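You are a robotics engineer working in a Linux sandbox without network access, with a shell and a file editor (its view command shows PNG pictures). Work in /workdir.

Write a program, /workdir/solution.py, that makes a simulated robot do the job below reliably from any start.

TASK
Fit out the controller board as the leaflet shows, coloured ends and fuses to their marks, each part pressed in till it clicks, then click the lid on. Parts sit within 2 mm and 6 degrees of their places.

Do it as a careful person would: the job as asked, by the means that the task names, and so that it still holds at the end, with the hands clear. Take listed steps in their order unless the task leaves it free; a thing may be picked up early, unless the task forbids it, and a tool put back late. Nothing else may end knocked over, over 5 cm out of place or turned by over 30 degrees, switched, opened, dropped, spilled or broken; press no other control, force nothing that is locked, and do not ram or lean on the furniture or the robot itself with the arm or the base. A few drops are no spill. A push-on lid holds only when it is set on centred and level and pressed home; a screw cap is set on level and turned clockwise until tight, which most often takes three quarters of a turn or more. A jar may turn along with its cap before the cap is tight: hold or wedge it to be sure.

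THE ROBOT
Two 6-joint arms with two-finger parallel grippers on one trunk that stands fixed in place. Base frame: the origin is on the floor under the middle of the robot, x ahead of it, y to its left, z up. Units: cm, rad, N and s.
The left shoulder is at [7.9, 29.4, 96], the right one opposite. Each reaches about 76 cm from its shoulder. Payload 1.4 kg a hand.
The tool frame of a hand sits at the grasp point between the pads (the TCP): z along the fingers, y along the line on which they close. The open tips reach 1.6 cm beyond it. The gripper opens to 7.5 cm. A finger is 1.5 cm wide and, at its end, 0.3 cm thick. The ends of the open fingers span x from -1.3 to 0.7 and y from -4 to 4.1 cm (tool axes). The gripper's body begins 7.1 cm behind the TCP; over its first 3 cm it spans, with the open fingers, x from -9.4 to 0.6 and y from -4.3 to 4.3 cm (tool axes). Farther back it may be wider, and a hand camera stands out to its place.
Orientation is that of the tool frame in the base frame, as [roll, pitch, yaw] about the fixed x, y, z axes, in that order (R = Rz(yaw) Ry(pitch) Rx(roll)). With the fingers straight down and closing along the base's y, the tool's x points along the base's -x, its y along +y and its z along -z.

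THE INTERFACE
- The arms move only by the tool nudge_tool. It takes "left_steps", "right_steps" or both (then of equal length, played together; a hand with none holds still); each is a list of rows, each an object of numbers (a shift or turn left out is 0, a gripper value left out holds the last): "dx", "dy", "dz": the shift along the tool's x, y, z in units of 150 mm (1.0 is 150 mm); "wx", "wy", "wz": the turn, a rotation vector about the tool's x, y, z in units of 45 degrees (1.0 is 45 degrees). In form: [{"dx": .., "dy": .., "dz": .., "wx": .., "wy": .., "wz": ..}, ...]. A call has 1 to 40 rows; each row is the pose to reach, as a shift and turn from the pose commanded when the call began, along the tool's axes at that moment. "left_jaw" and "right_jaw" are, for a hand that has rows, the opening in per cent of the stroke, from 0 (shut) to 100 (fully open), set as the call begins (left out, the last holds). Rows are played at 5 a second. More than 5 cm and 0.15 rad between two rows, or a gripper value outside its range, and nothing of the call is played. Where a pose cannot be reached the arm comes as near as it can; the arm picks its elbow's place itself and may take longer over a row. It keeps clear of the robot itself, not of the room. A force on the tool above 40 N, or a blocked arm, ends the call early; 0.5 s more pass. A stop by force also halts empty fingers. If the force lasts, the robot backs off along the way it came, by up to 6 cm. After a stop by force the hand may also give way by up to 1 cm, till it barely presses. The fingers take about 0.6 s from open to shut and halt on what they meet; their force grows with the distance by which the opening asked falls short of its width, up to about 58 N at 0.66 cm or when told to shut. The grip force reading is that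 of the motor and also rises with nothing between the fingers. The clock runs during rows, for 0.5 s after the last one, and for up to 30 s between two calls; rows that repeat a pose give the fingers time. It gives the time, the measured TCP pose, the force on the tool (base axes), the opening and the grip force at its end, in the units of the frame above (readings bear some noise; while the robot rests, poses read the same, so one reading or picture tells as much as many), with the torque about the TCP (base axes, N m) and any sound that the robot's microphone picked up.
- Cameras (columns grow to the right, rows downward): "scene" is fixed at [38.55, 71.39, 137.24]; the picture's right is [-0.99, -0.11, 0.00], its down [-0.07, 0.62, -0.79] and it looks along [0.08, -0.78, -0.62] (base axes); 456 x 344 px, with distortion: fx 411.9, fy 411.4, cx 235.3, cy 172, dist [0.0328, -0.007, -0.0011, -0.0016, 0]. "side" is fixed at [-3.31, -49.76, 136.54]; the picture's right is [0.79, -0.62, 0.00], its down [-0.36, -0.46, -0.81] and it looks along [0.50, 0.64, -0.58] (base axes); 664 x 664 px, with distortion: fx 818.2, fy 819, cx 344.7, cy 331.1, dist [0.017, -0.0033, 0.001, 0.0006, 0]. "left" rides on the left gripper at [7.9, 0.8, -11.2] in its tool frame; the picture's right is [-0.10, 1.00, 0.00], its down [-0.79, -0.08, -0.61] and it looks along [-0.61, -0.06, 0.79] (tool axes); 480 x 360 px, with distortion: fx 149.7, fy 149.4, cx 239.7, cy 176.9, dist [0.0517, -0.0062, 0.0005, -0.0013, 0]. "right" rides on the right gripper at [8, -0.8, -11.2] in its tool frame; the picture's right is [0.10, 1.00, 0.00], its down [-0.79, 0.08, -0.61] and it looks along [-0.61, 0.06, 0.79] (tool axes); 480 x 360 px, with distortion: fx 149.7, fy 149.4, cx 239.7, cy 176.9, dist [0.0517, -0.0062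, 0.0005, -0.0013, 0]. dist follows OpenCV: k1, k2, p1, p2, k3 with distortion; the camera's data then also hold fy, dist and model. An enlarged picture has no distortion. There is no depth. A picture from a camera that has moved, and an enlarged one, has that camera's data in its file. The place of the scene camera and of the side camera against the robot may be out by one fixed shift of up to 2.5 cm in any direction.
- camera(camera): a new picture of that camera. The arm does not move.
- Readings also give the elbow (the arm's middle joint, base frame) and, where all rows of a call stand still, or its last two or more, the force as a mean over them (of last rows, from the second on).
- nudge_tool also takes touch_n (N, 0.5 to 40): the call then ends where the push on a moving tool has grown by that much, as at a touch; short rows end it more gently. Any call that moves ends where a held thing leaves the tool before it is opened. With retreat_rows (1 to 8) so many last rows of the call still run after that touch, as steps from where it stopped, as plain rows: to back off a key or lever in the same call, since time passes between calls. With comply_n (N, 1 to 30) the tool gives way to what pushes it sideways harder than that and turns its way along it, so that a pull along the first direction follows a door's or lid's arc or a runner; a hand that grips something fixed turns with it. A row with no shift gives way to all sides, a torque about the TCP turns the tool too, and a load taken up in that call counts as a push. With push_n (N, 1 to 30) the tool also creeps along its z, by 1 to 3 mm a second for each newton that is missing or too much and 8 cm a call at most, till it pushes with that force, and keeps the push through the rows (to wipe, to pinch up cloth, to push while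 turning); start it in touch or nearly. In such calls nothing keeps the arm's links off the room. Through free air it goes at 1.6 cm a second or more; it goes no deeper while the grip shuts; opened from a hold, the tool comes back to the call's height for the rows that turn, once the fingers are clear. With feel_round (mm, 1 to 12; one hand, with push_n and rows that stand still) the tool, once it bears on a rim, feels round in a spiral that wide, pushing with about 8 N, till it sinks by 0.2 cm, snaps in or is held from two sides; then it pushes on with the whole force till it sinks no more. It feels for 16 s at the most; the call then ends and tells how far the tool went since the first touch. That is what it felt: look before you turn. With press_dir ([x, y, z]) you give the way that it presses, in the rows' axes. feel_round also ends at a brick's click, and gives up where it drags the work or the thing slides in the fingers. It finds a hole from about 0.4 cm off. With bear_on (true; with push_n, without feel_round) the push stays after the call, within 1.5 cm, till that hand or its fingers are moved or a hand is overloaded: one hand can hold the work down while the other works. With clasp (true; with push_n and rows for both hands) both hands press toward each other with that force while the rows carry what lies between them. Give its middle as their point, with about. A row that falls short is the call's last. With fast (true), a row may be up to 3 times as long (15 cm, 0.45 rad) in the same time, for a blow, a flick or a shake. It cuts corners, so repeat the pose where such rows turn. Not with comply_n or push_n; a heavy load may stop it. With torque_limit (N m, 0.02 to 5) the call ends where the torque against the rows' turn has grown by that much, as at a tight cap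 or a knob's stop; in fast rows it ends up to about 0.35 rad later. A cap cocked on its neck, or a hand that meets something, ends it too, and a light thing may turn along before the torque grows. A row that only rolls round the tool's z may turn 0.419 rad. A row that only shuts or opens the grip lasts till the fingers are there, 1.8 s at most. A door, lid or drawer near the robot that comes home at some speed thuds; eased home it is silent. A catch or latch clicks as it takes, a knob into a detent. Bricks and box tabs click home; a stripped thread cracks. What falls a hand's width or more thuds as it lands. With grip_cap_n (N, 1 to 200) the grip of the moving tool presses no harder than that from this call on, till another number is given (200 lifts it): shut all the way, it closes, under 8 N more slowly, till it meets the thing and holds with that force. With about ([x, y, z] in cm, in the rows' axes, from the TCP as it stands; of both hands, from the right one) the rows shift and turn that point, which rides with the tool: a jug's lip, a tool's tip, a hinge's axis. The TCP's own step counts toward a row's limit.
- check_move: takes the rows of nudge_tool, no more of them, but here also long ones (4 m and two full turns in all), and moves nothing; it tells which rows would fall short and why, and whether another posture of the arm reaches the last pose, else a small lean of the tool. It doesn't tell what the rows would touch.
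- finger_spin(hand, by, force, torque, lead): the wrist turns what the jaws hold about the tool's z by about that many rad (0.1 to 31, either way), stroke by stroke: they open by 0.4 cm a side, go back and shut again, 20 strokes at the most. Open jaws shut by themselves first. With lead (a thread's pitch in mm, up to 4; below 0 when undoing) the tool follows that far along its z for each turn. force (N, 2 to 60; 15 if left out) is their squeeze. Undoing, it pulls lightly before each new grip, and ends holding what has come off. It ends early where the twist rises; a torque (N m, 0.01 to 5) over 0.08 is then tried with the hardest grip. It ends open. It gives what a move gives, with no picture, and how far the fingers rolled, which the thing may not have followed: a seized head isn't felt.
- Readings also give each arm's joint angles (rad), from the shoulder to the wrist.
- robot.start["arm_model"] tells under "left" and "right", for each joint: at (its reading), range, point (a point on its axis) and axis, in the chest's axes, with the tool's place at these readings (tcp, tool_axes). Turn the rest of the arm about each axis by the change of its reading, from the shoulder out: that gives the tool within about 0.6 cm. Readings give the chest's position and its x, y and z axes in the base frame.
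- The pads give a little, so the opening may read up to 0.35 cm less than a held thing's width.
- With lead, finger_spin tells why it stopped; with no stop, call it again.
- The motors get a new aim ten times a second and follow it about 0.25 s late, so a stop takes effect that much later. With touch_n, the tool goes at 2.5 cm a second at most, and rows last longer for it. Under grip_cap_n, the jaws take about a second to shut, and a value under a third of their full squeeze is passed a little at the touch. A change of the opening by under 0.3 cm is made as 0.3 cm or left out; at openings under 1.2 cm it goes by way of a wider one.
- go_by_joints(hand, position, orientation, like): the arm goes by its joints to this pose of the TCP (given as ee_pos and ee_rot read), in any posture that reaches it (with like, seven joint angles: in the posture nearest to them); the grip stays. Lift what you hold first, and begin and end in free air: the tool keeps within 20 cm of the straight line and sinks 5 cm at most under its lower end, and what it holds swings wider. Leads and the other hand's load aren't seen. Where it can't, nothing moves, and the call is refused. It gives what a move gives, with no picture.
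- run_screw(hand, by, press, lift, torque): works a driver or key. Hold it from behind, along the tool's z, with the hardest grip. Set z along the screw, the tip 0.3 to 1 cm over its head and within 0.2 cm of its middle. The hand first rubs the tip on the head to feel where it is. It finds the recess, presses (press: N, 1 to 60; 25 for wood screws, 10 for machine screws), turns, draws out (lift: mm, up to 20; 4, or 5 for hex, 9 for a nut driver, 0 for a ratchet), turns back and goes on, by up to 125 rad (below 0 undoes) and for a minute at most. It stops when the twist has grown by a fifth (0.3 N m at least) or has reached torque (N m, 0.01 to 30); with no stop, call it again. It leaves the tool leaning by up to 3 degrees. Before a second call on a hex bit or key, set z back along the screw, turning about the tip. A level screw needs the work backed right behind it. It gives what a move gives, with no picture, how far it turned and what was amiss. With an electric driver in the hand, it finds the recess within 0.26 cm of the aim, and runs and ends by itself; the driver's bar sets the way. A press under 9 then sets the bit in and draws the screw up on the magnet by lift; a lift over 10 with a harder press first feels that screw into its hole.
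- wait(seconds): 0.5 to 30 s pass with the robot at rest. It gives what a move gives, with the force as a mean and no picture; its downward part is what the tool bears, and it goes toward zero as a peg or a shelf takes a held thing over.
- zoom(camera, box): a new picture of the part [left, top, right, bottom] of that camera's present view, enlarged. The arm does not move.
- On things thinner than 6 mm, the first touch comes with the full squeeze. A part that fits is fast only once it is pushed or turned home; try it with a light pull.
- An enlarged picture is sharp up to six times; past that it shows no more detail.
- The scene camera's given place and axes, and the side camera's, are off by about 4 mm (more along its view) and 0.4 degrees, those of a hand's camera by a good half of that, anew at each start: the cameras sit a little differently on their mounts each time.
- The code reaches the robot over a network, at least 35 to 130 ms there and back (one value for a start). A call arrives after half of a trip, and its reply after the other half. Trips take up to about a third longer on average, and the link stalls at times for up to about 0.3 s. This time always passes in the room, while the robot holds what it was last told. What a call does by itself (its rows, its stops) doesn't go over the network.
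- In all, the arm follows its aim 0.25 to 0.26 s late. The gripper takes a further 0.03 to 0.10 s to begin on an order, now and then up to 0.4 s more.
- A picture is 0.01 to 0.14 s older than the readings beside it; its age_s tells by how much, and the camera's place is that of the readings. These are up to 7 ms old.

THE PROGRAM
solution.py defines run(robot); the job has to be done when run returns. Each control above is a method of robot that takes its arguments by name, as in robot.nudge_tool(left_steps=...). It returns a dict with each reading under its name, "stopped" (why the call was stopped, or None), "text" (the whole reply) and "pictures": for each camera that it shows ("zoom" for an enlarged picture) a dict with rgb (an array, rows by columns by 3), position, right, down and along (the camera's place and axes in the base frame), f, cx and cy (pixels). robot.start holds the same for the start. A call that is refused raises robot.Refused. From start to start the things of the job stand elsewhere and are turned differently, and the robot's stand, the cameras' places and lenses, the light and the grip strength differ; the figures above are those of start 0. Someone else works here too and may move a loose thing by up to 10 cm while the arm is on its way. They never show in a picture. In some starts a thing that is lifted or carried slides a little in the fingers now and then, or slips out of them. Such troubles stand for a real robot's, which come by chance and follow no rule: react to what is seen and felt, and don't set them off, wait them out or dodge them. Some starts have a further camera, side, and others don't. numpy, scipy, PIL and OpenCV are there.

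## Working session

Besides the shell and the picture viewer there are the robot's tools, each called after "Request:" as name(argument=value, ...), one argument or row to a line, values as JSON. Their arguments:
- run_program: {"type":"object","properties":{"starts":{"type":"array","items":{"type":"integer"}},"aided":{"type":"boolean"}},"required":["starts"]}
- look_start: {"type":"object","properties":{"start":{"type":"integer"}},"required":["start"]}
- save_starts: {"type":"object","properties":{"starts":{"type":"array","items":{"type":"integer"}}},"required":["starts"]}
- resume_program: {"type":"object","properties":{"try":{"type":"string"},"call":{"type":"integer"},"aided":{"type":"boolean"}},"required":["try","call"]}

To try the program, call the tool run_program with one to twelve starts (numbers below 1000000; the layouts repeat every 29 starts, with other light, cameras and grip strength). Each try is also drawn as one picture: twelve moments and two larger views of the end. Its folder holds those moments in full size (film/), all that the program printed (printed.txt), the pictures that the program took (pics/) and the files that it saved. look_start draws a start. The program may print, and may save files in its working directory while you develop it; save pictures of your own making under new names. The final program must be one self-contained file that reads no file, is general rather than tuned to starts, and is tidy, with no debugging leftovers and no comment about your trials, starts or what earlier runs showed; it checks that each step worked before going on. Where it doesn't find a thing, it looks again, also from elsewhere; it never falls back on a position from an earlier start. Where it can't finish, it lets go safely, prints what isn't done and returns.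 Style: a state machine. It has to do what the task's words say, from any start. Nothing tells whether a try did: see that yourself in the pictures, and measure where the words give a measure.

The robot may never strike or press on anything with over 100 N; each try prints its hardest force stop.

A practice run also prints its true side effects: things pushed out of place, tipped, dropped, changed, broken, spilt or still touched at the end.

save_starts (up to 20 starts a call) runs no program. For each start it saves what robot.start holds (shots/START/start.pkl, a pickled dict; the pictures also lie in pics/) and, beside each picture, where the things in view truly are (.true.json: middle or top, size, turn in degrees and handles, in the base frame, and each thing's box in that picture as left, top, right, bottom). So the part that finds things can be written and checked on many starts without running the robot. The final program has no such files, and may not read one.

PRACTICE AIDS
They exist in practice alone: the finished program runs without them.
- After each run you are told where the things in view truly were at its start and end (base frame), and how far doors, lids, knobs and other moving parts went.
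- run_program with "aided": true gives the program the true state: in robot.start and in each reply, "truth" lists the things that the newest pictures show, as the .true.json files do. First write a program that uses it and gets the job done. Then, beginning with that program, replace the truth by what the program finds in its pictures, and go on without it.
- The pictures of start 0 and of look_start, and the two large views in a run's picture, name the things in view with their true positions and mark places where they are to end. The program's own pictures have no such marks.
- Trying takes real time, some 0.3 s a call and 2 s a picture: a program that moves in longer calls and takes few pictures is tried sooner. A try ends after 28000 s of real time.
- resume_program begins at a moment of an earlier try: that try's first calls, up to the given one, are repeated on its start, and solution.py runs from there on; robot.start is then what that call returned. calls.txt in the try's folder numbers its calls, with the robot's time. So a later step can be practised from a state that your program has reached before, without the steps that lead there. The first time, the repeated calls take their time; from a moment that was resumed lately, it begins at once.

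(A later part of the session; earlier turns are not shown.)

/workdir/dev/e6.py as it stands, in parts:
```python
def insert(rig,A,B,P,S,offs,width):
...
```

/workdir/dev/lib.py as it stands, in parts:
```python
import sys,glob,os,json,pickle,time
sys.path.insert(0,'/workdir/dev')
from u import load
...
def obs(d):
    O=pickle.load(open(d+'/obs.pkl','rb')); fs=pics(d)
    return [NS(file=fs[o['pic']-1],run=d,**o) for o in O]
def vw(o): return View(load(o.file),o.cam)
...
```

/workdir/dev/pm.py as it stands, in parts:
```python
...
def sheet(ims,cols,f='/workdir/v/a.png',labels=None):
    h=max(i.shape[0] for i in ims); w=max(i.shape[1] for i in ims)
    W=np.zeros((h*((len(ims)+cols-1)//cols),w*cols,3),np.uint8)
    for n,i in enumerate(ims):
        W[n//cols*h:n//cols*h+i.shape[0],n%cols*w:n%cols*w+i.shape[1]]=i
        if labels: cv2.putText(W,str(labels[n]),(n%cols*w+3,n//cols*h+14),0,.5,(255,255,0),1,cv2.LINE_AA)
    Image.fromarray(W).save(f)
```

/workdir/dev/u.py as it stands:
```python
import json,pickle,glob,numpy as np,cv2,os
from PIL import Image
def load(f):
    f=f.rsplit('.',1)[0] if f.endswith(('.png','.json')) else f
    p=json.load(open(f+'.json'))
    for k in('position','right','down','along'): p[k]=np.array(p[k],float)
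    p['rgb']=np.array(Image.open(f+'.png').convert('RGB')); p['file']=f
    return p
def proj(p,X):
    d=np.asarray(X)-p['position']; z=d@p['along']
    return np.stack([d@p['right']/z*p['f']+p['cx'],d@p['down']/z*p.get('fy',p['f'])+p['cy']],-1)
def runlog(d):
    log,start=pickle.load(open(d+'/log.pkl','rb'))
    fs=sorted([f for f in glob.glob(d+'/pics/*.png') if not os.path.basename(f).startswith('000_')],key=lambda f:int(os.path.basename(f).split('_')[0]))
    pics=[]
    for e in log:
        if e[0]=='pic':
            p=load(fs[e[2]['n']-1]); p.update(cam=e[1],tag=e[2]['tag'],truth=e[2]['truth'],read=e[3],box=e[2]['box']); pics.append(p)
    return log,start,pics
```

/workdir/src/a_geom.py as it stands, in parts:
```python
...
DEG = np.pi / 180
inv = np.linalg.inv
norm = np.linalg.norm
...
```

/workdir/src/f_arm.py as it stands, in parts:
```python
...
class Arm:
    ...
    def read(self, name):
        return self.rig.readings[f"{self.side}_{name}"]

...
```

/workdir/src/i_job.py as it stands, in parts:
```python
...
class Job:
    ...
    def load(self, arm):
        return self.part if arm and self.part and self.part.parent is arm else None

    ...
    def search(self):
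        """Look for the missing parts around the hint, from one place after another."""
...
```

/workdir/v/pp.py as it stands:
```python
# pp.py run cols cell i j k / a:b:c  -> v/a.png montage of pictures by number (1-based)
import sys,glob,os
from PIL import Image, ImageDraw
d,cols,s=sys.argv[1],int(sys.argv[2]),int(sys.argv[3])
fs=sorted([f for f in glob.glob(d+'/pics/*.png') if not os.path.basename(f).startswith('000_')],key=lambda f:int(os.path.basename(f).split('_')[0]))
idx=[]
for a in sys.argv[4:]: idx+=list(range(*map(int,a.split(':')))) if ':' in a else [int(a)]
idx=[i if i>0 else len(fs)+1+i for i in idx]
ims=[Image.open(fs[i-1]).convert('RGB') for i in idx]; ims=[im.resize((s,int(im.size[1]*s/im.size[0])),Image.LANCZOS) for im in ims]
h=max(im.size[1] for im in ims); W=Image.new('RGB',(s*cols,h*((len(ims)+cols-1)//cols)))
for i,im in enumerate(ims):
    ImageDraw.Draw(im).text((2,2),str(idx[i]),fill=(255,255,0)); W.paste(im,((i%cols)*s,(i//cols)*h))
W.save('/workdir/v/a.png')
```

```bash
cd /workdir && awk '/^== /{n++} n==2' runs/016_start39/trace.txt | cut -c1-150 | sed -n 1,66p; python3 v/pp.py runs/016_start39 4 450 70 71 72 75 78 83 84 85
```

```text
== motor driver left head 0 lean 30 cost 2.1 at [53.9 -1.5 74.6] to slot [52.6 22.4]
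  approach #117
    p62 motor 0.88/84 tool[-0.43 -0.05  3.88| 0.4  0.1 -0.3] F[-9.  5.  0.] w3.22
  straddle #119
    p63 motor 0.80/106 tool[-0.13 -0.00  1.61| 0.2  0.1  0.0] F[-5.  3.  1.] w3.22
    p64 motor 0.82/112 tool[-0.08  0.00  0.44| 0.2  0.0 -0.3] F[-2.  1.  2.] w3.22
    p65 motor 0.80/117 tool[-0.04  0.07  0.23| 0.2  0.0 -0.1] F[-1.  1.  2.] w3.22
    p66 motor 0.80/118 tool[-0.04  0.06  0.20| 0.2  0.0 -0.1] F[-0.  0.  2.] w3.22
    p67 motor 0.76/99 tool[ 0.00  0.14 -0.06| 0.2  0.1 -0.1] F[-8.  5.  1.] w3.22
  take #129
    p68 motor 0.74/84 held[ 0.24 -0.04  0.35|-0.5 -0.6 -0.2] F[ 0. -1. -3.] w1.95
  carry #132
  sight #133
    p69 board 0.87/392
  align #134
    p70 board 0.57/129 motor 0.68/63 off[ 0.03  0.04  1.57| 0.1 -0.2  0.1] held[ 0.23 -0.04  0.35|-0.5 -0.5 -0.2] F[-0. -0.  2.] w1.95
    p71 board 0.66/136 motor 0.79/55 off[-0.05  0.04  0.80|-0.0  0.2  0.1] held[ 0.23 -0.04  0.35|-0.5 -0.6 -0.2] F[-0. -0.  3.] w1.95
  press #138
    p72 board 0.66/149 motor 0.81/56 off[ 0.16  0.05  0.34| 0.2 -0.5  0.5] held[ 0.24 -0.04  0.35|-0.5 -0.6 -0.2] F[-0. -0.  3.] w1.95
    p73 board 0.66/154 motor 0.77/59 off[ 0.17 -0.00  0.17|-0.0 -0.6  0.3] held[ 0.24 -0.04  0.35|-0.5 -0.6 -0.2] F[ 4. -1.  0.] w1.95
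    p74 board 0.56/129 motor 0.72/46 off[ 0.18 -0.00 -0.01|-0.1 -0.4  0.1] held[ 0.24 -0.04  0.35|-0.5 -0.6 -0.2] F[-0.  0.  1.] w1.95
    p75 board 0.61/141 motor 0.69/42 off[ 0.21 -0.01 -0.04|-0.1 -0.5  0.1] held[ 0.24 -0.04  0.35|-0.5 -0.6 -0.2] F[-2.  0.  9.] w1.95
    p76 board 0.59/136 motor 0.70/43 off[ 0.20 -0.01 -0.03|-0.2 -0.6  0.2] held[ 0.24 -0.04  0.35|-0.5 -0.6 -0.2] F[ 3. -1. 12.] w1.95
    p77 board 0.60/136 motor 0.72/44 off[ 0.23 -0.02 -0.05|-0.2 -0.6  0.1] held[ 0.24 -0.04  0.35|-0.5 -0.6 -0.2] F[ 2. -0. 16.] w1.95
    p78 board 0.57/133 motor 0.70/43 off[ 0.21 -0.02 -0.05|-0.1 -0.5  0.1] held[ 0.24 -0.04  0.35|-0.5 -0.6 -0.2] F[ 1. -0. 20.] w1.95
    p79 board 0.56/127 motor 0.75/46 off[ 0.21 -0.02 -0.04|-0.2 -0.4  0.1] held[ 0.24 -0.04  0.35|-0.5 -0.6 -0.2] F[ 0. -0. 21.] w1.95
    p80 board 0.58/136 motor 0.72/46 off[ 0.19 -0.03 -0.04| 0.0 -0.5  0.1] held[ 0.24 -0.04  0.35|-0.5 -0.6 -0.2] F[ 1. -0. 24.] w1.95
  retry #156
  sight #157
    p81 board 0.79/342
  align #158
    p82 board 0.58/135 motor 0.79/67 off[ 0.17 -0.06  1.12| 0.2  0.8 -0.2] held[ 0.24 -0.04  0.35|-0.5 -0.6 -0.2] F[ 6. -1. -2.] w1.95
    p83 board 0.66/136 motor 0.77/55 off[-0.11  0.03  0.80|-0.1  0.2  0.2] held[ 0.24 -0.04  0.35|-0.5 -0.6 -0.2] F[ 5. -0. -3.] w1.95
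  press #162
    p84 board 0.63/139 motor 0.74/58 off[ 0.02 -0.03  0.49|-0.0 -0.3  0.4] held[ 0.24 -0.04  0.35|-0.5 -0.6 -0.2] F[-1.  0.  3.] w1.95
    p85 board 0.63/133 motor 0.70/53 off[-0.65  0.11  0.18| 0.3  1.3 -0.1] held[ 0.24 -0.04  0.35|-0.5 -0.6 -0.2] F[ 2. -1.  1.] w1.95
  retry #166
  sight #167
    p86 board 0.82/411
  align #168
    p87 board 0.59/138 motor 0.70/73 off[ 0.01  0.01  1.56|-0.1  0.0  0.1] held[ 0.24 -0.04  0.35|-0.5 -0.6 -0.2] F[-0. -0.  2.] w1.95
    p88 board 0.67/138 motor 0.71/49 off[-0.12  0.06  0.88| 0.1 -0.1  0.2] held[ 0.24 -0.04  0.35|-0.5 -0.6 -0.2] F[-0.  0.  3.] w1.95
    p89 board 0.67/138 motor 0.80/56 off[-0.01  0.00  0.86| 0.1 -0.0  0.1] held[ 0.24 -0.04  0.35|-0.5 -0.6 -0.2] F[-4.  1.  2.] w1.95
  press #174
    p90 board 0.58/128 motor 0.82/63 off[-0.12  0.04  0.38| 0.2  0.2  0.1] held[ 0.24 -0.04  0.35|-0.5 -0.6 -0.2] F[-1.  0.  3.] w1.95
    p91 board 0.62/140 motor 0.77/50 off[-0.49  0.10 -0.05| 0.5  1.1  0.1] held[ 0.24 -0.04  0.35|-0.5 -0.6 -0.2] F[-3.  1.  2.] w1.95
  retry #178
  sight #179
    p92 board 0.80/387
  align #180
    p93 board 0.56/126 motor 0.83/86 off[-0.13  0.01  1.43| 0.2  0.4  0.1] held[ 0.24 -0.04  0.35|-0.5 -0.6 -0.2] F[-2.  1.  2.] w1.95
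    p94 board 0.64/133 motor 0.78/56 off[-0.09 -0.01  0.81| 0.0  0.0 -0.0] held[ 0.24 -0.04  0.35|-0.5 -0.6 -0.2] F[-1. -0.  2.] w1.95
  press #184
    p95 board 0.62/135 motor 0.73/55 off[ 0.12  0.08  0.38| 0.0 -0.1  0.0] held[ 0.24 -0.04  0.35|-0.5 -0.6 -0.2] F[-2.  0.  3.] w1.95
    p96 board 0.58/134 motor 0.79/61 off[ 0.13 -0.00  0.21|-0.2  0.0 -0.0] held[ 0.24 -0.04  0.35|-0.5 -0.6 -0.2] F[ 1. -0.  2.] w1.95
    p97 board 0.60/136 motor 0.77/49 off[ 0.15 -0.00  0.01|-0.2 -0.3 -0.0] held[ 0.24 -0.04  0.35|-0.5 -0.6 -0.2] F[ 4. -1.  4.] w1.95
    p98 board 0.60/137 motor 0.68/45 off[ 0.21 -0.01 -0.04|-0.3 -0.4  0.0] held[ 0.24 -0.04  0.35|-0.5 -0.6 -0.2] F[ 3. -2.  9.] w1.95
    p99 board 0.58/134 motor 0.74/49 off[ 0.22 -0.02 -0.04|-0.3 -0.4  0.1] held[ 0.24 -0.04  0.35|-0.5 -0.6 -0.2] F[-1.  0. 12.] w1.95
    p100 board 0.58/132 motor 0.70/44 off[ 0.23 -0.02 -0.06|-0.2 -0.3  0.0] held[ 0.24 -0.04  0.35|-0.5 -0.6 -0.2] F[-1. -0. 19.] w1.95
    p101 board 0.61/140 motor 0.70/45 off[ 0.22 -0.02 -0.05|-0.2 -0.4  0.1] held[ 0.24 -0.04  0.35|-0.5 -0.6 -0.2] F[ 1. -1. 20.] w1.95
    p102 board 0.63/141 motor 0.72/47 off[ 0.22 -0.02 -0.05|-0.3 -0.5  0.0] held[ 0.24 -0.04  0.35|-0.5 -0.6 -0.2] F[ 2. -1. 23.] w1.95
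    p103 board 0.60/134 motor 0.64/41 off[ 0.23 -0.03 -0.05|-0.4 -0.6  0.0] held[ 0.24 -0.04  0.35|-0.5 -0.6 -0.2] F[ 2. -1. 25.] w1.95
  retry #202
  put_back #203
  carry #203
  set_down #204
```

View /workdir/v/a.png

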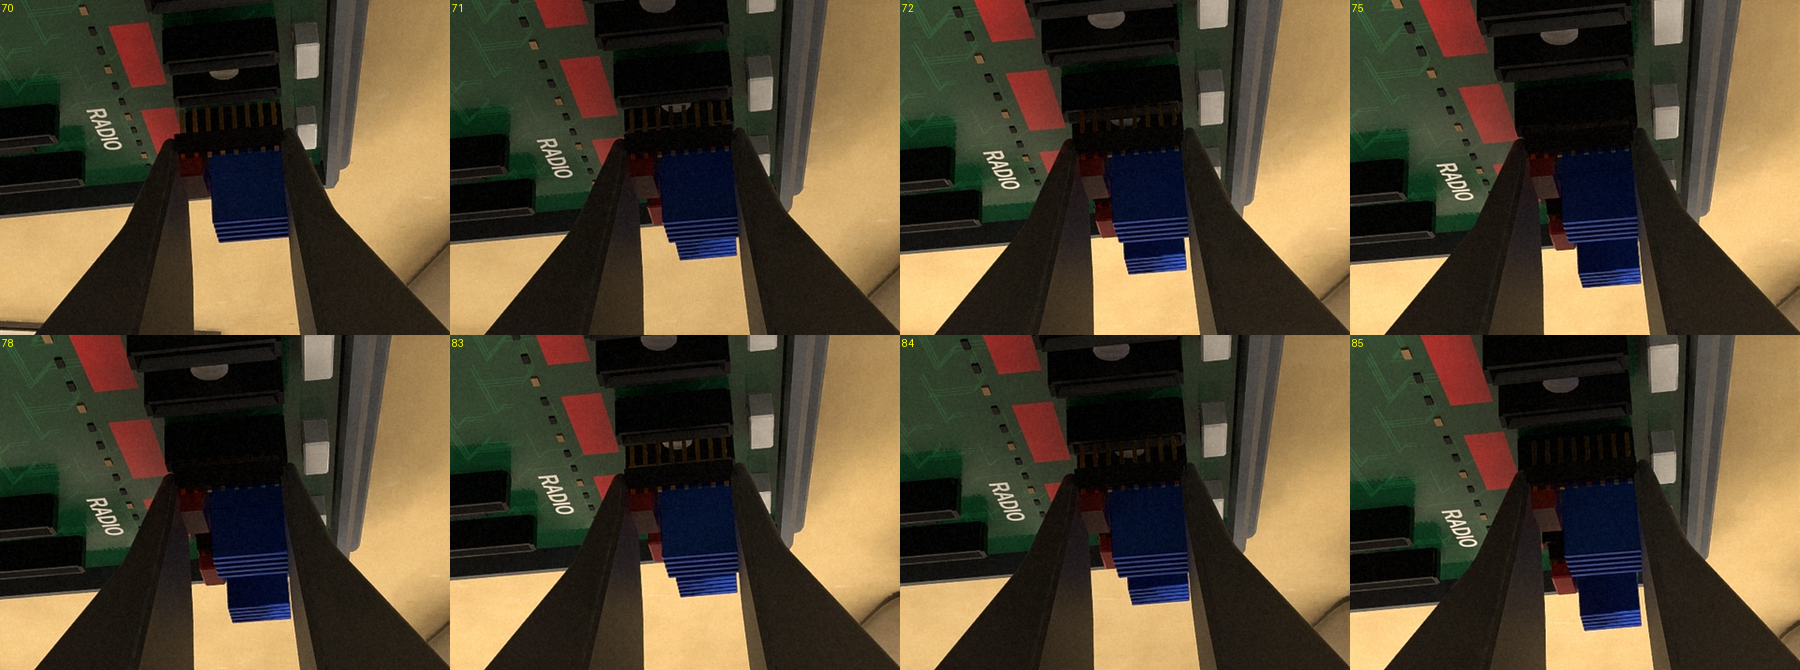

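```bash
cd /workdir && cat > v/t43.py <<'EOF'
import sys,re,glob,collections,numpy as np
np.set_printoptions(precision=2,suppress=True,linewidth=200)
S=collections.defaultdict(list)
num=lambda s:[float(x) for x in re.findall(r'-?\d+\.\d+',s)]
for pat in sys.argv[1:]:
  for d in sorted(glob.glob('runs/%s_*'%pat)):
    for blk in open(d+'/trace.txt').read().split('\n== ')[1:]:
        h=blk.split('\n')[0]; m=re.search(r'head (-?\d+) lean (-?\d+)',h); hd,ln=int(m[1]),int(m[2])
        held=re.findall(r'held\[([^\]]*)\]',blk)
        if not held: continue
        k=h.split()[0] if 'fuse' not in h else 'fuse'
        S[k,hd%180].append((d[5:],ln,num(held[0]),' to slot' in h,blk.count('\n  press'),'snap' in blk))
for k,v in sorted(S.items()):
    H=np.array([x[2] for x in v]); sl=[x for x in v if x[3] and x[4]]
    print(k,len(v),'mean',H.mean(0),'sd',H.std(0),'slot',len(sl),'first',sum(x[4]==1 and x[5] for x in sl),'ever',sum(x[5] for x in sl))
for x in S['motor',0]: print(x[0],x[1],np.array(x[2])[[0,2,4]],*x[3:])
EOF
python3 v/t43.py 013 015 016; cat v/t15.py
```

```text
('fuse', 0) 48 mean [-0.04  0.01  0.05  0.06  0.22 -0.15] sd [0.11 0.03 0.08 0.92 0.63 0.51] slot 48 first 45 ever 48
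('lid', 0) 13 mean [ 0.02 -0.01  0.04 -0.04 -0.12 -0.02] sd [0.09 0.02 0.08 0.13 0.27 0.07] slot 5 first 2 ever 2
('lid', 90) 19 mean [-0.   -0.03  0.09 -0.02  0.03 -0.03] sd [0.03 0.1  0.08 0.21 0.19 0.1 ] slot 8 first 7 ever 7
('motor', 0) 37 mean [ 0.01 -0.    0.08  0.06 -0.01  0.01] sd [0.11 0.01 0.17 0.32 0.54 0.3 ] slot 36 first 29 ever 32
('motor', 90) 153 mean [-0.01 -0.02  0.07  0.35  0.04 -0.21] sd [0.02 0.15 0.11 1.77 0.54 0.72] slot 96 first 81 ever 95
('radio', 0) 8 mean [-0.    0.01  0.06  0.15 -0.07 -0.17] sd [0.08 0.01 0.06 0.42 0.46 0.3 ] slot 8 first 8 ever 8
('radio', 90) 21 mean [-0.    0.04  0.03  0.2   0.2   0.05] sd [0.02 0.07 0.06 0.21 0.49 0.18] slot 16 first 16 ever 16
('relay', 0) 20 mean [ 0.03 -0.    0.09 -0.12 -0.13  0.08] sd [0.11 0.02 0.11 0.29 0.75 0.47] slot 16 first 10 ever 13
('relay', 90) 16 mean [-0.01 -0.04  0.13 -0.27  0.14 -0.05] sd [0.01 0.07 0.09 1.12 0.18 0.37] slot 8 first 7 ever 8
('terminal', 0) 44 mean [-0.02  0.09  0.11 -0.19 -0.09 -0.14] sd [0.11 0.02 0.13 0.48 0.43 0.4 ] slot 37 first 34 ever 37
('terminal', 90) 14 mean [ 0.   -0.    0.08 -0.49  0.08  0.09] sd [0.01 0.08 0.1  0.58 0.15 0.12] slot 11 first 11 ever 11
013_start0 20 [ 0.35  0.53 -0.4 ] True 6 False
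013_start1 25 [ 0.01  0.04 -0.3 ] True 2 True
013_start1 35 [-0.02 -0.13  0.1 ] True 1 True
013_start10 40 [0.   0.22 0.2 ] True 1 True
013_start11 20 [0.04 0.22 0.6 ] True 1 True
013_start11 25 [ 0.12 -0.2  -0.1 ] True 1 True
013_start11 25 [-0.02 -0.17  1.4 ] True 1 True
013_start9 20 [-0.01 -0.04  0.9 ] True 6 False
015_start29 25 [ 0.07  0.08 -0.6 ] True 1 True
015_start29 30 [0.01 0.12 0.3 ] True 1 True
015_start29 20 [-0.08  0.2  -0.9 ] True 1 True
015_start30 25 [-0.05 -0.04 -0.1 ] True 1 True
015_start30 35 [0.09 0.1  0.3 ] True 1 True
015_start34 30 [ 0.04 -0.2  -0.8 ] True 1 True
015_start34 35 [-0.05  0.08 -0.5 ] True 1 True
015_start34 30 [-0.1   0.04 -0.3 ] True 1 True
015_start38 20 [-0.11  0.06  1.2 ] True 1 True
015_start39 20 [ 0.16  0.07 -0.3 ] True 1 True
015_start39 30 [-0.   -0.21 -0.  ] True 1 True
015_start39 40 [ 0.28  0.59 -0.5 ] True 6 False
015_start40 20 [-0.02  0.11  0.3 ] True 1 True
015_start40 30 [-0.13  0.07 -0.5 ] True 1 True
015_start49 25 [-0.18  0.22  1.1 ] True 1 True
015_start49 30 [-0.08  0.21 -0.1 ] True 1 True
015_start51 25 [0.02 0.09 0.2 ] True 1 True
015_start52 15 [-0.01  0.02  0.2 ] True 1 True
015_start54 20 [ 0.02 -0.02 -0.2 ] True 1 True
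016_start29 30 [-0.02  0.1   0.2 ] True 1 True
016_start29 25 [ 0.09  0.07 -0.8 ] True 2 True
016_start29 15 [ 0.05  0.09 -0.5 ] True 1 True
016_start34 35 [-0.13  0.1  -0.2 ] True 1 True
016_start34 30 [-0.04  0.05 -0.1 ] True 1 True
016_start34 25 [0.01 0.08 0.  ] True 1 True
016_start39 20 [-0.02  0.02 -0.3 ] True 2 True
016_start39 30 [ 0.24  0.35 -0.6 ] True 4 False
016_start40 15 [-0.03  0.13  0.3 ] False 0 False
016_start40 25 [-0.03  0.03  0.3 ] True 1 True
import pickle,time,sys
exec(''.join(open(f'/workdir/src/{n}.py').read() for n in('a_geom','b_shapes0','b_shapes1','c_vision','c_wseek','d_kin','e_belief','f_arm','g_plan')))
from types import SimpleNamespace as NS
L=pickle.load(open('dev/layouts.pkl','rb'))
K={'motor driver':DRIVER,'red blade fuse':FUSES['red'],'blue blade fuse':FUSES['blue'],'terminal block':TERMINAL,'plug-in relay':RELAY,'radio module':RADIO,'fan lid':LID}
tp=lambda t:flat_pose(*t['centre'][:2],t['foot_top_z'][0],t['yaw']*DEG)
EX=float(sys.argv[1])
for s in map(int,sys.argv[2:]):
    rig=Rig(NS(start=pickle.load(open(f'shots/{s}/start.pkl','rb')))); W=Frame(rig.belief,np.eye(4),doubt(1,1))
    def add(sh,k,T): t=rig.add(sh,k); t.place(W,T,doubt(1,1)); return t
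    parts=[add(K[t['name']].shape,K[t['name']],tp(t)) for t in L[s] if t['name'] in K]
    [add(Shape(holder_solids()),None,p.pose) for p in parts if p.kind in FUSES.values()]
    B=[add(board_shape(),None,tp(t)) for t in L[s] if t['name']=='controller board'][0]
    lid=[p for p in parts if p.kind is LID][0]
    T=add(tray_shape(),None,lid.pose@shift(0,8.3,-.4)@spin(z=-np.pi/2))
    for a in rig.arms: a.errors[0]=EX
    out=[]; pl=Planner(rig,B,T); t0=time.time()
    for step in LEAFLET:
        slots=[Slot(*x) for x in step]
        while slots:
            m=pl.plan([p for p in parts if p.parent is not B and p.kind in[x.kind for x in slots]],slots)
            if not m: out.append('FAIL'); break
            m.part.place(m.ground,m.goal,doubt(1,1)); i=m.part.kind.grasps.index(m.grasp)
            out.append('%s%d/%d:%.0f'%(m.arm.side[0].upper(),i//16,round(m.grasp.lean/DEG),m.cost)+('' if m.slot else '>'))
            if m.slot: slots.remove(m.slot)
    print('%2d %4d'%(s,yaw_of(B.pose)/DEG),' '.join(out),'%.0fs'%(time.time()-t0))
```

```bash
cd /workdir && cat > v/t44.py <<'EOF'
import sys,re,glob,pickle,numpy as np
np.set_printoptions(precision=2,suppress=True,linewidth=200)
from scipy.spatial.transform import Rotation as R
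num=lambda s:[float(x) for x in re.findall(r'-?\d+\.\d+',s)]
A=[]
for pat in sys.argv[1:]:
  for d in sorted(glob.glob('runs/%s_*'%pat)):
    st,calls=pickle.load(open(d+'/rec.pkl','rb'))
    for blk in open(d+'/trace.txt').read().split('\n== ')[1:]:
        h=blk.split('\n')[0]; side='left' if ' left ' in h else 'right'
        m=re.search(r'tool\[([^\]]*)\].*\n  take #(\d+)\n.*held\[([^\]]*)\]',blk)
        if not m: continue
        n=int(m[2]); P=lambda i:np.array(calls[i][2][side+'_ee_pos'])
        a=np.r_[P(n)-P(n-2),num(m[1])[:3],num(m[3])[:3]]; A.append(a)
        if a[8]>0.27: print(d,h[:40],n,a, calls[n-2][2][side+'_wrist_force'],calls[n][2][side+'_wrist_force'])
A=np.array(A); print(A.mean(0),A.std(0)); print(np.corrcoef(A[:,[2,5,8]].T))
EOF
python3 v/t44.py 013 015 016; python3 v/t23.py runs/016_start39 120 133
```

```text
runs/013_start0 motor driver left head 0 lean 20 cost 1. 57 [ 0.19 -0.09  0.09 -0.2  -0.14 -0.38  0.35 -0.01  0.53] [5.6, -2.4, -1.1] [-3.9, 1.5, -0.8]
runs/013_start4 motor driver right head 90 lean 10 cost  181 [ 0.18  0.04 -0.11 -0.    0.01 -0.    0.   -0.03  0.33] [-9.8, -3.3, 1.7] [-2.1, -0.8, 1.1]
runs/015_start30 motor driver right head 90 lean 25 cost  115 [-0.11 -0.04 -0.15  0.04  0.13  0.05 -0.03  0.15  0.28] [-7.6, -4.5, 1.7] [2.8, 1.1, 0.5]
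runs/015_start33 motor driver left head 90 lean 15 cost 0 243 [ 0.01 -0.04 -0.16  0.05 -0.03 -0.1   0.    0.05  0.29] [-2.7, 3.2, 1.5] [-3.3, 5.7, 1.3]
runs/015_start33 relay left head -90 lean 35 cost 1.2 at  459 [ 0.09 -0.2   0.    0.03 -0.14  0.07 -0.01 -0.02  0.35] [-1.5, -1.3, 2.6] [-3.6, 4.5, 0.6]
runs/015_start34 motor driver right head 90 lean 25 cost  177 [-0.05 -0.04 -0.23 -0.   -0.07 -0.03 -0.01  0.24  0.32] [3.1, 1.4, 1.5] [5.1, 2.0, 0.5]
runs/015_start34 motor driver right head 90 lean 35 cost  246 [ 0.33  0.11  0.32 -0.01  0.   -0.07 -0.04 -0.48  0.35] [-5.9, -2.5, -0.1] [2.1, 0.5, 1.1]
runs/015_start34 terminal block right head 180 lean 10 co 424 [ 0.14  0.09 -0.05  0.09 -0.04 -0.1  -0.1   0.07  0.58] [0.5, 1.3, 2.4] [-7.2, -3.9, 0.6]
runs/015_start35 motor driver left head 90 lean 30 cost 0 136 [ 0.08  0.02 -0.1   0.05 -0.12 -0.02  0.04  0.13  0.32] [-5.3, 2.7, 1.5] [2.0, -2.1, 1.1]
runs/015_start39 motor driver left head 0 lean 40 cost 3. 120 [ 0.31 -0.06  0.07 -0.05 -0.14  0.06  0.28 -0.    0.59] [-4.5, 1.7, 3.1] [-10.7, 3.5, 1.9]
runs/015_start40 motor driver right head 90 lean 20 cost  249 [-0.1  -0.07 -0.22  0.1  -0.01 -0.06  0.    0.11  0.3 ] [-3.3, -2.1, 1.6] [0.8, 0.3, 1.4]
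runs/015_start40 relay left head 180 lean 15 cost 0.1 at  471 [-0.01 -0.04 -0.15 -0.02 -0.04  0.01 -0.19 -0.01  0.33] [-0.8, 1.0, 2.7] [0.1, 0.4, 1.1]
runs/015_start51 terminal block right head 180 lean 10 co 440 [ 0.14  0.16 -0.13  0.03 -0.08  0.09 -0.14  0.1   0.35] [0.4, 0.2, 2.7] [-7.2, -5.2, 1.7]
runs/016_start34 motor driver right head 90 lean 30 cost  218 [ 0.17  0.09 -0.04 -0.02  0.    0.11 -0.02  0.29  0.32] [-1.3, -0.4, 2.3] [-9.1, -3.4, 1.1]
runs/016_start39 motor driver left head 0 lean 30 cost 2. 129 [ 0.24 -0.14  0.16  0.    0.14 -0.06  0.24 -0.04  0.35] [-7.8, 5.3, 1.8] [-1.8, 1.7, 1.6]
runs/016_start40 terminal block left head 90 lean 25 cost 549 [-0.09  0.08 -0.16  0.09 -0.03 -0.09 -0.    0.07  0.32] [-3.0, 2.8, -0.7] [5.0, -5.9, 0.0]
[ 0.04 -0.02 -0.02  0.01  0.   -0.01 -0.01  0.    0.08] [0.08 0.07 0.09 0.08 0.09 0.08 0.07 0.11 0.11]
[[ 1.   -0.37 -0.43]
 [-0.37  1.   -0.34]
 [-0.43 -0.34  1.  ]]
120 202.9    zoom                              read-cmd [-0.062  0.346  0.131] [ 0.42 -0.51 -0.36] 0.024
121 204.6 move 5 cmd [53.286 -3.739 79.075] read-cmd [0.064 0.269 0.165] [ 0.34 -0.49 -0.15] [ 0.552  1.087  0.976  0.641  1.134 -0.997]
122 204.6    zoom                              read-cmd [-0.079  0.375  0.15 ] [ 0.38 -0.46 -0.19] 0.027
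123 205.8 move 3 cmd [53.375 -3.703 78.675] read-cmd [0.065 0.243 0.335] [ 0.36 -0.4  -0.3 ] [ 0.55   1.093  0.976  0.632  1.134 -0.991]
124 205.9    zoom                              read-cmd [-0.069  0.346  0.318] [ 0.33 -0.39 -0.36] 0.054
125 207.1 move 3 cmd [53.34  -3.644 78.63 ] read-cmd [0.11  0.214 0.35 ] [ 0.34 -0.51 -0.21] [ 0.55   1.093  0.976  0.632  1.134 -0.991]
126 207.2    zoom                              read-cmd [-0.019  0.317  0.332] [ 0.31 -0.48 -0.24] 0.053
127 208.4 move 3 cmd [53.368 -3.617 78.629] read-cmd [0.202 0.137 0.121] [ 0.37 -0.51 -0.33] [ 0.55   1.101  0.969  0.63   1.134 -0.991]
128 208.4    zoom                              read-cmd [0.057 0.229 0.105] [ 0.34 -0.5  -0.36] 0.023
129 210.9 move 7 cmd [53.368 -3.617 78.629] read-cmd [ 0.442 -0.003  0.281] [-0.08 -0.88 -0.15] [ 0.55   1.103  0.962  0.623  1.133 -0.988]
130 212.4 move 5 cmd [53.757 -3.588 80.654] read-cmd [-0.107  0.128 -0.424] [0.18 0.25 0.01] [ 0.548  1.082  0.946  0.667  1.134 -0.99 ]
131 212.5    zoom                              read-cmd [-0.236  0.226 -0.428] [ 0.23  0.25 -0.02] 0.039
132 218.6 move 27 cmd [51.813 21.374 83.112] read-cmd [-0.363 -0.094 -0.292] [ 0.08  1.05 -0.66] [0.236 0.513 1.897 0.117 1.794 0.361]
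```

```bash
cd /workdir && cat > v/t45.py <<'EOF'
import sys,re; sys.path.insert(0,'/workdir/dev')
from lib import *
num=lambda s:np.array([float(x) for x in re.findall(r'-?\d+\.\d+',s)])
S=collections.defaultdict(list)
for f in sorted(glob.glob('runs/*/obs.pkl')):
    d=os.path.dirname(f)
    if sys.argv[1:] and d[5:8] not in sys.argv[1:]: continue
    O={o.pic:o for o in obs(d) if o.mine}
    for blk in open(d+'/trace.txt').read().split('\n== ')[1:]:
        h=blk.split('\n')[0]; k=h.split()[0] if 'fuse' not in h else 'fuse'; out=[]
        for seg in blk.split('\n  press')[1:]:
            seg=re.split(r'\n  \w',seg)[0]; m=re.findall(r'p(\d+) .*off\[([^\]]*)\]',seg)
            if not m or int(m[-1][0]) not in O: continue
            o=O[int(m[-1][0])]; off=num(m[-1][1]); ray=-inv(o.after)[:3,3]; ray/=norm(ray); hz=np.r_[ray[:2],0]/norm(ray[:2]); sd=np.cross((0,0,1),hz); up=np.cross(ray,sd)
            if 'snap' in seg: S[k].append((off[:3]@ray,off[:3]@sd,off[:3]@up,off[:3]@hz,off[2],*off[3:]))
            out.append('%s(%.2f %.2f z%.2f t%.0f)'%('*' if 'snap' in seg else len(m),off[:3]@hz,off[:3]@sd,off[2],norm(off[3:5])))
        if len(out)>1 or (out and out[0][0]!='*'): print(d[5:].replace('start',''),k,re.search(r'head (-?\d+) lean (-?\d+)',h).groups(),'el%.0f'%(-np.arcsin(ray[2])/DEG),*out[:6])
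print('ray side up | fwd z | rot')
for k,v in S.items(): print(k,len(v),np.mean(v,0),np.std(v,0))
EOF
python3 v/t45.py
```

```text
015_33 motor ('90', '15') el47 12(0.16 -0.32 z0.07 t5) *(-0.01 -0.00 z-0.05 t1)
015_33 motor ('90', '25') el42 3(0.48 0.06 z0.70 t2) *(-0.02 -0.00 z0.07 t1)
015_33 motor ('90', '15') el53 3(-0.28 0.03 z0.48 t5) 5(0.31 -0.04 z0.46 t3) *(0.29 0.02 z-0.13 t8)
015_35 motor ('90', '20') el42 6(0.21 -0.02 z0.55 t2) *(-0.05 0.02 z0.01 t0)
015_35 relay ('-90', '35') el29 7(-0.02 -0.00 z0.45 t2) *(0.10 0.02 z0.08 t4)
015_38 motor ('90', '25') el37 1(0.29 -0.05 z0.60 t6) *(-0.26 -0.01 z0.11 t5)
015_40 lid ('0', '45') el33 12(0.61 0.40 z0.21 t2) 12(0.22 0.25 z0.17 t2) 12(0.17 0.16 z0.20 t2) 12(0.16 0.24 z0.28 t2) 6(-0.04 0.17 z0.61 t2) 6(0.16 0.33 z0.70 t3)
015_49 relay ('180', '40') el16 1(-0.22 0.04 z0.53 t0) 1(-0.25 0.02 z0.55 t0) 1(-0.25 0.03 z0.48 t0) 1(-0.25 0.03 z0.56 t1) 1(-0.24 0.03 z0.54 t1) *(-0.11 -0.03 z0.06 t4)
015_51 motor ('90', '15') el52 2(0.27 -0.18 z0.66 t1) 3(0.24 0.13 z0.63 t2) *(0.05 -0.01 z0.01 t1)
015_51 motor ('90', '10') el48 5(-0.20 -0.02 z0.36 t10) *(0.09 0.00 z-0.10 t1)
015_52 terminal ('180', '10') el49 12(0.07 -0.09 z0.53 t2) *(0.06 -0.01 z-0.09 t1)
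015_52 lid ('-90', '25') el32 12(0.79 -0.69 z-0.20 t4) 12(0.82 -0.78 z-0.13 t4) 12(0.51 -0.56 z0.05 t4) 12(0.09 -0.08 z0.09 t3) 4(0.14 -0.21 z0.51 t2) 1(-0.02 -0.22 z1.16 t1)
015_54 relay ('180', '25') el36 3(-0.23 -0.01 z0.50 t1) *(-0.18 -0.05 z0.14 t1)
015_54 lid ('0', '45') el32 12(0.29 0.44 z0.16 t2) 12(0.30 0.39 z0.18 t2) 12(0.12 0.27 z0.32 t3) 12(0.09 0.32 z-0.14 t2) 12(-0.27 0.27 z0.41 t4) 6(0.22 0.29 z0.55 t4)
016_29 motor ('0', '25') el37 2(-0.35 0.06 z0.21 t1) *(0.17 -0.03 z-0.14 t0)
016_29 terminal ('0', '15') el49 1(0.31 0.16 z0.86 t1) *(0.00 0.00 z-0.04 t0)
016_29 lid ('180', '25') el31 4(0.01 -0.37 z1.21 t1) 4(-0.28 0.07 z0.98 t2) 4(-0.49 0.13 z0.86 t2) 4(-0.49 0.09 z0.90 t2) 2(-0.45 0.12 z1.07 t2) 4(-0.36 0.09 z0.88 t2)
016_34 motor ('90', '20') el42 4(-0.07 -0.04 z0.45 t0) *(-0.06 0.01 z-0.04 t5)
016_34 fuse ('180', '30') el33 4(0.21 -0.02 z0.66 t0) 4(0.22 0.02 z0.65 t0) *(-0.20 0.02 z0.01 t1)
016_39 motor ('0', '20') el41 4(-0.06 0.17 z0.56 t0) *(-0.02 -0.01 z-0.01 t0)
016_39 motor ('0', '30') el31 9(0.19 -0.02 z-0.04 t0) 2(-0.66 0.07 z0.18 t1) 2(-0.50 0.07 z-0.05 t1) 9(0.23 -0.01 z-0.05 t1)
016_40 motor ('90', '20') el39 1(-0.29 -0.03 z0.36 t3) 4(-0.02 -0.06 z0.57 t0) 4(0.06 -0.06 z0.57 t0) 4(0.11 -0.06 z0.59 t0)
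016_40 fuse ('180', '20') el40 1(0.26 -0.10 z0.74 t0) 4(0.07 -0.04 z0.73 t0) 4(0.06 0.01 z0.73 t0) 4(0.20 -0.05 z0.73 t1) 4(0.25 -0.08 z0.73 t0) *(-0.22 0.03 z0.04 t0)
ray side up | fwd z | rot
motor 60 [ 0.01 -0.01 -0.01 -0.01 -0.02 -0.36 -0.09 -0.06] [0.13 0.03 0.05 0.12 0.06 2.06 0.76 0.42]
fuse 24 [-0.01  0.   -0.08 -0.06 -0.05  0.04 -0.16 -0.1 ] [0.1  0.02 0.03 0.08 0.07 0.5  0.46 0.4 ]
terminal 24 [ 0.12 -0.    0.    0.08 -0.08  0.15 -0.56  0.11] [0.07 0.01 0.07 0.07 0.07 0.38 2.66 0.25]
radio 12 [ 0.07  0.01  0.01  0.05 -0.04 -0.38 -0.81 -0.03] [0.07 0.04 0.06 0.05 0.07 1.51 2.11 0.45]
relay 12 [ 0.   -0.03  0.   -0.01 -0.01 -0.53 -0.51 -0.19] [0.15 0.03 0.05 0.11 0.11 1.32 1.05 0.33]
lid 8 [ 0.11 -0.03 -0.11  0.03 -0.16  0.   -0.01  0.1 ] [0.1  0.08 0.15 0.11 0.14 0.29 0.2  0.14]
```

```bash
cd /workdir && ls shots | head -40 | tr '\n' ' '; cat > v/t46.py <<'EOF'
import sys; sys.path.insert(0,'/workdir/dev')
from lib import *
ims=[];lab=[]
for s in range(0,24,2):
    st=pickle.load(open(f'shots/{s}/start.pkl','rb')); p=st['pictures']['scene']
    ims.append(p['rgb']); lab.append('%d %s %s'%(s,np.round(p['position']),'side' in st['pictures']))
    print(s,np.round(p['position']),p['f'],p['rgb'].shape,np.round(st['pictures']['side']['position']) if 'side' in st['pictures'] else None)
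sheet([cv2.resize(i,(456,344)) for i in ims],4,labels=lab)
EOF
python3 v/t46.py
```

```text
0 1 10 11 12 13 14 15 16 17 18 19 2 20 21 22 23 24 25 26 27 28 3 4 5 6 7 8 9 0 [ 39.  71. 137.] 411.9 (344, 456, 3) [ -3. -50. 137.]
2 [ 75.  41. 156.] 399.7 (344, 456, 3) [  5. -30. 209.]
4 [ 16.  64. 137.] 447.3 (344, 456, 3) [ 46.  -1. 173.]
6 [ 20.  62. 140.] 468.0 (344, 456, 3) [ 67. -50. 146.]
8 [ 21. -51. 152.] 394.1 (344, 456, 3) [ 82. -40. 149.]
10 [ 42.  67. 139.] 401.7 (344, 456, 3) [ 69. -46. 153.]
12 [ 76.  38. 144.] 433.8 (344, 456, 3) [  8.  -2. 164.]
14 [ 28.  70. 131.] 432.6 (344, 456, 3) [ 72. -55. 132.]
16 [ 36.  59. 142.] 416.0 (344, 456, 3) [ 75. -54. 142.]
18 [ 26. -53. 149.] 388.6 (344, 456, 3) [ 66.  52. 149.]
20 [ 14.  59. 138.] 468.0 (344, 456, 3) [ 85.  48. 142.]
22 [ 84.  28. 155.] 398.5 (344, 456, 3) [ 18. -25. 171.]
```

View /workdir/v/a.png

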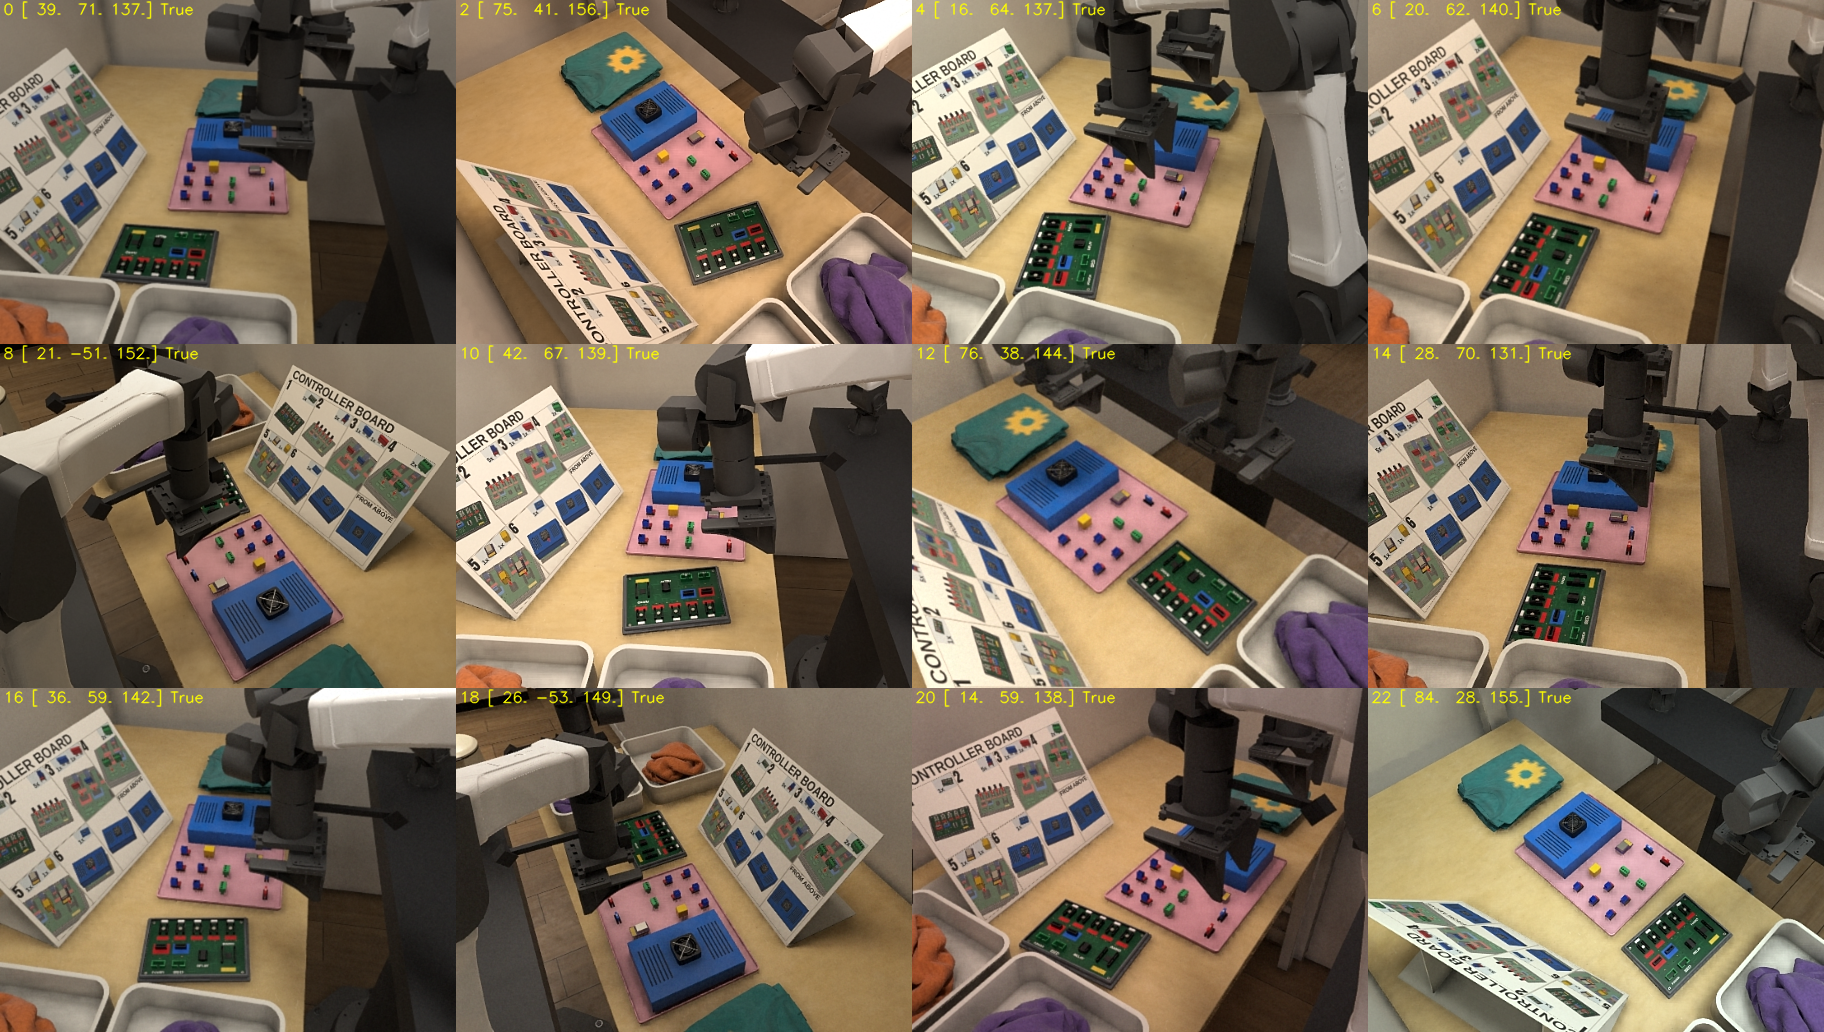

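```bash
cd /workdir && cat > v/t47.py <<'EOF'
import sys; sys.path.insert(0,'/workdir/dev')
from lib import *
ims=[];lab=[]
rng=np.random.default_rng(1)
for d in ['runs/016_start39','runs/016_start34','runs/015_start38','runs/015_start51']:
    O=[o for o in obs(d) if o.name=='board' and o.state in('align','inspect') and o.share>.65 and norm(o.T[:3,3])<30]
    for B in [O[i] for i in rng.choice(len(O),3,replace=False)]:
        ims.append(cv2.resize(vw(B).rgb.astype(np.uint8),(600,450),interpolation=cv2.INTER_CUBIC)); lab.append('%s %d'%(d[5:],B.pic))
sheet(ims,3,labels=lab)
EOF
python3 v/t47.py
```

```text
(no output)
```

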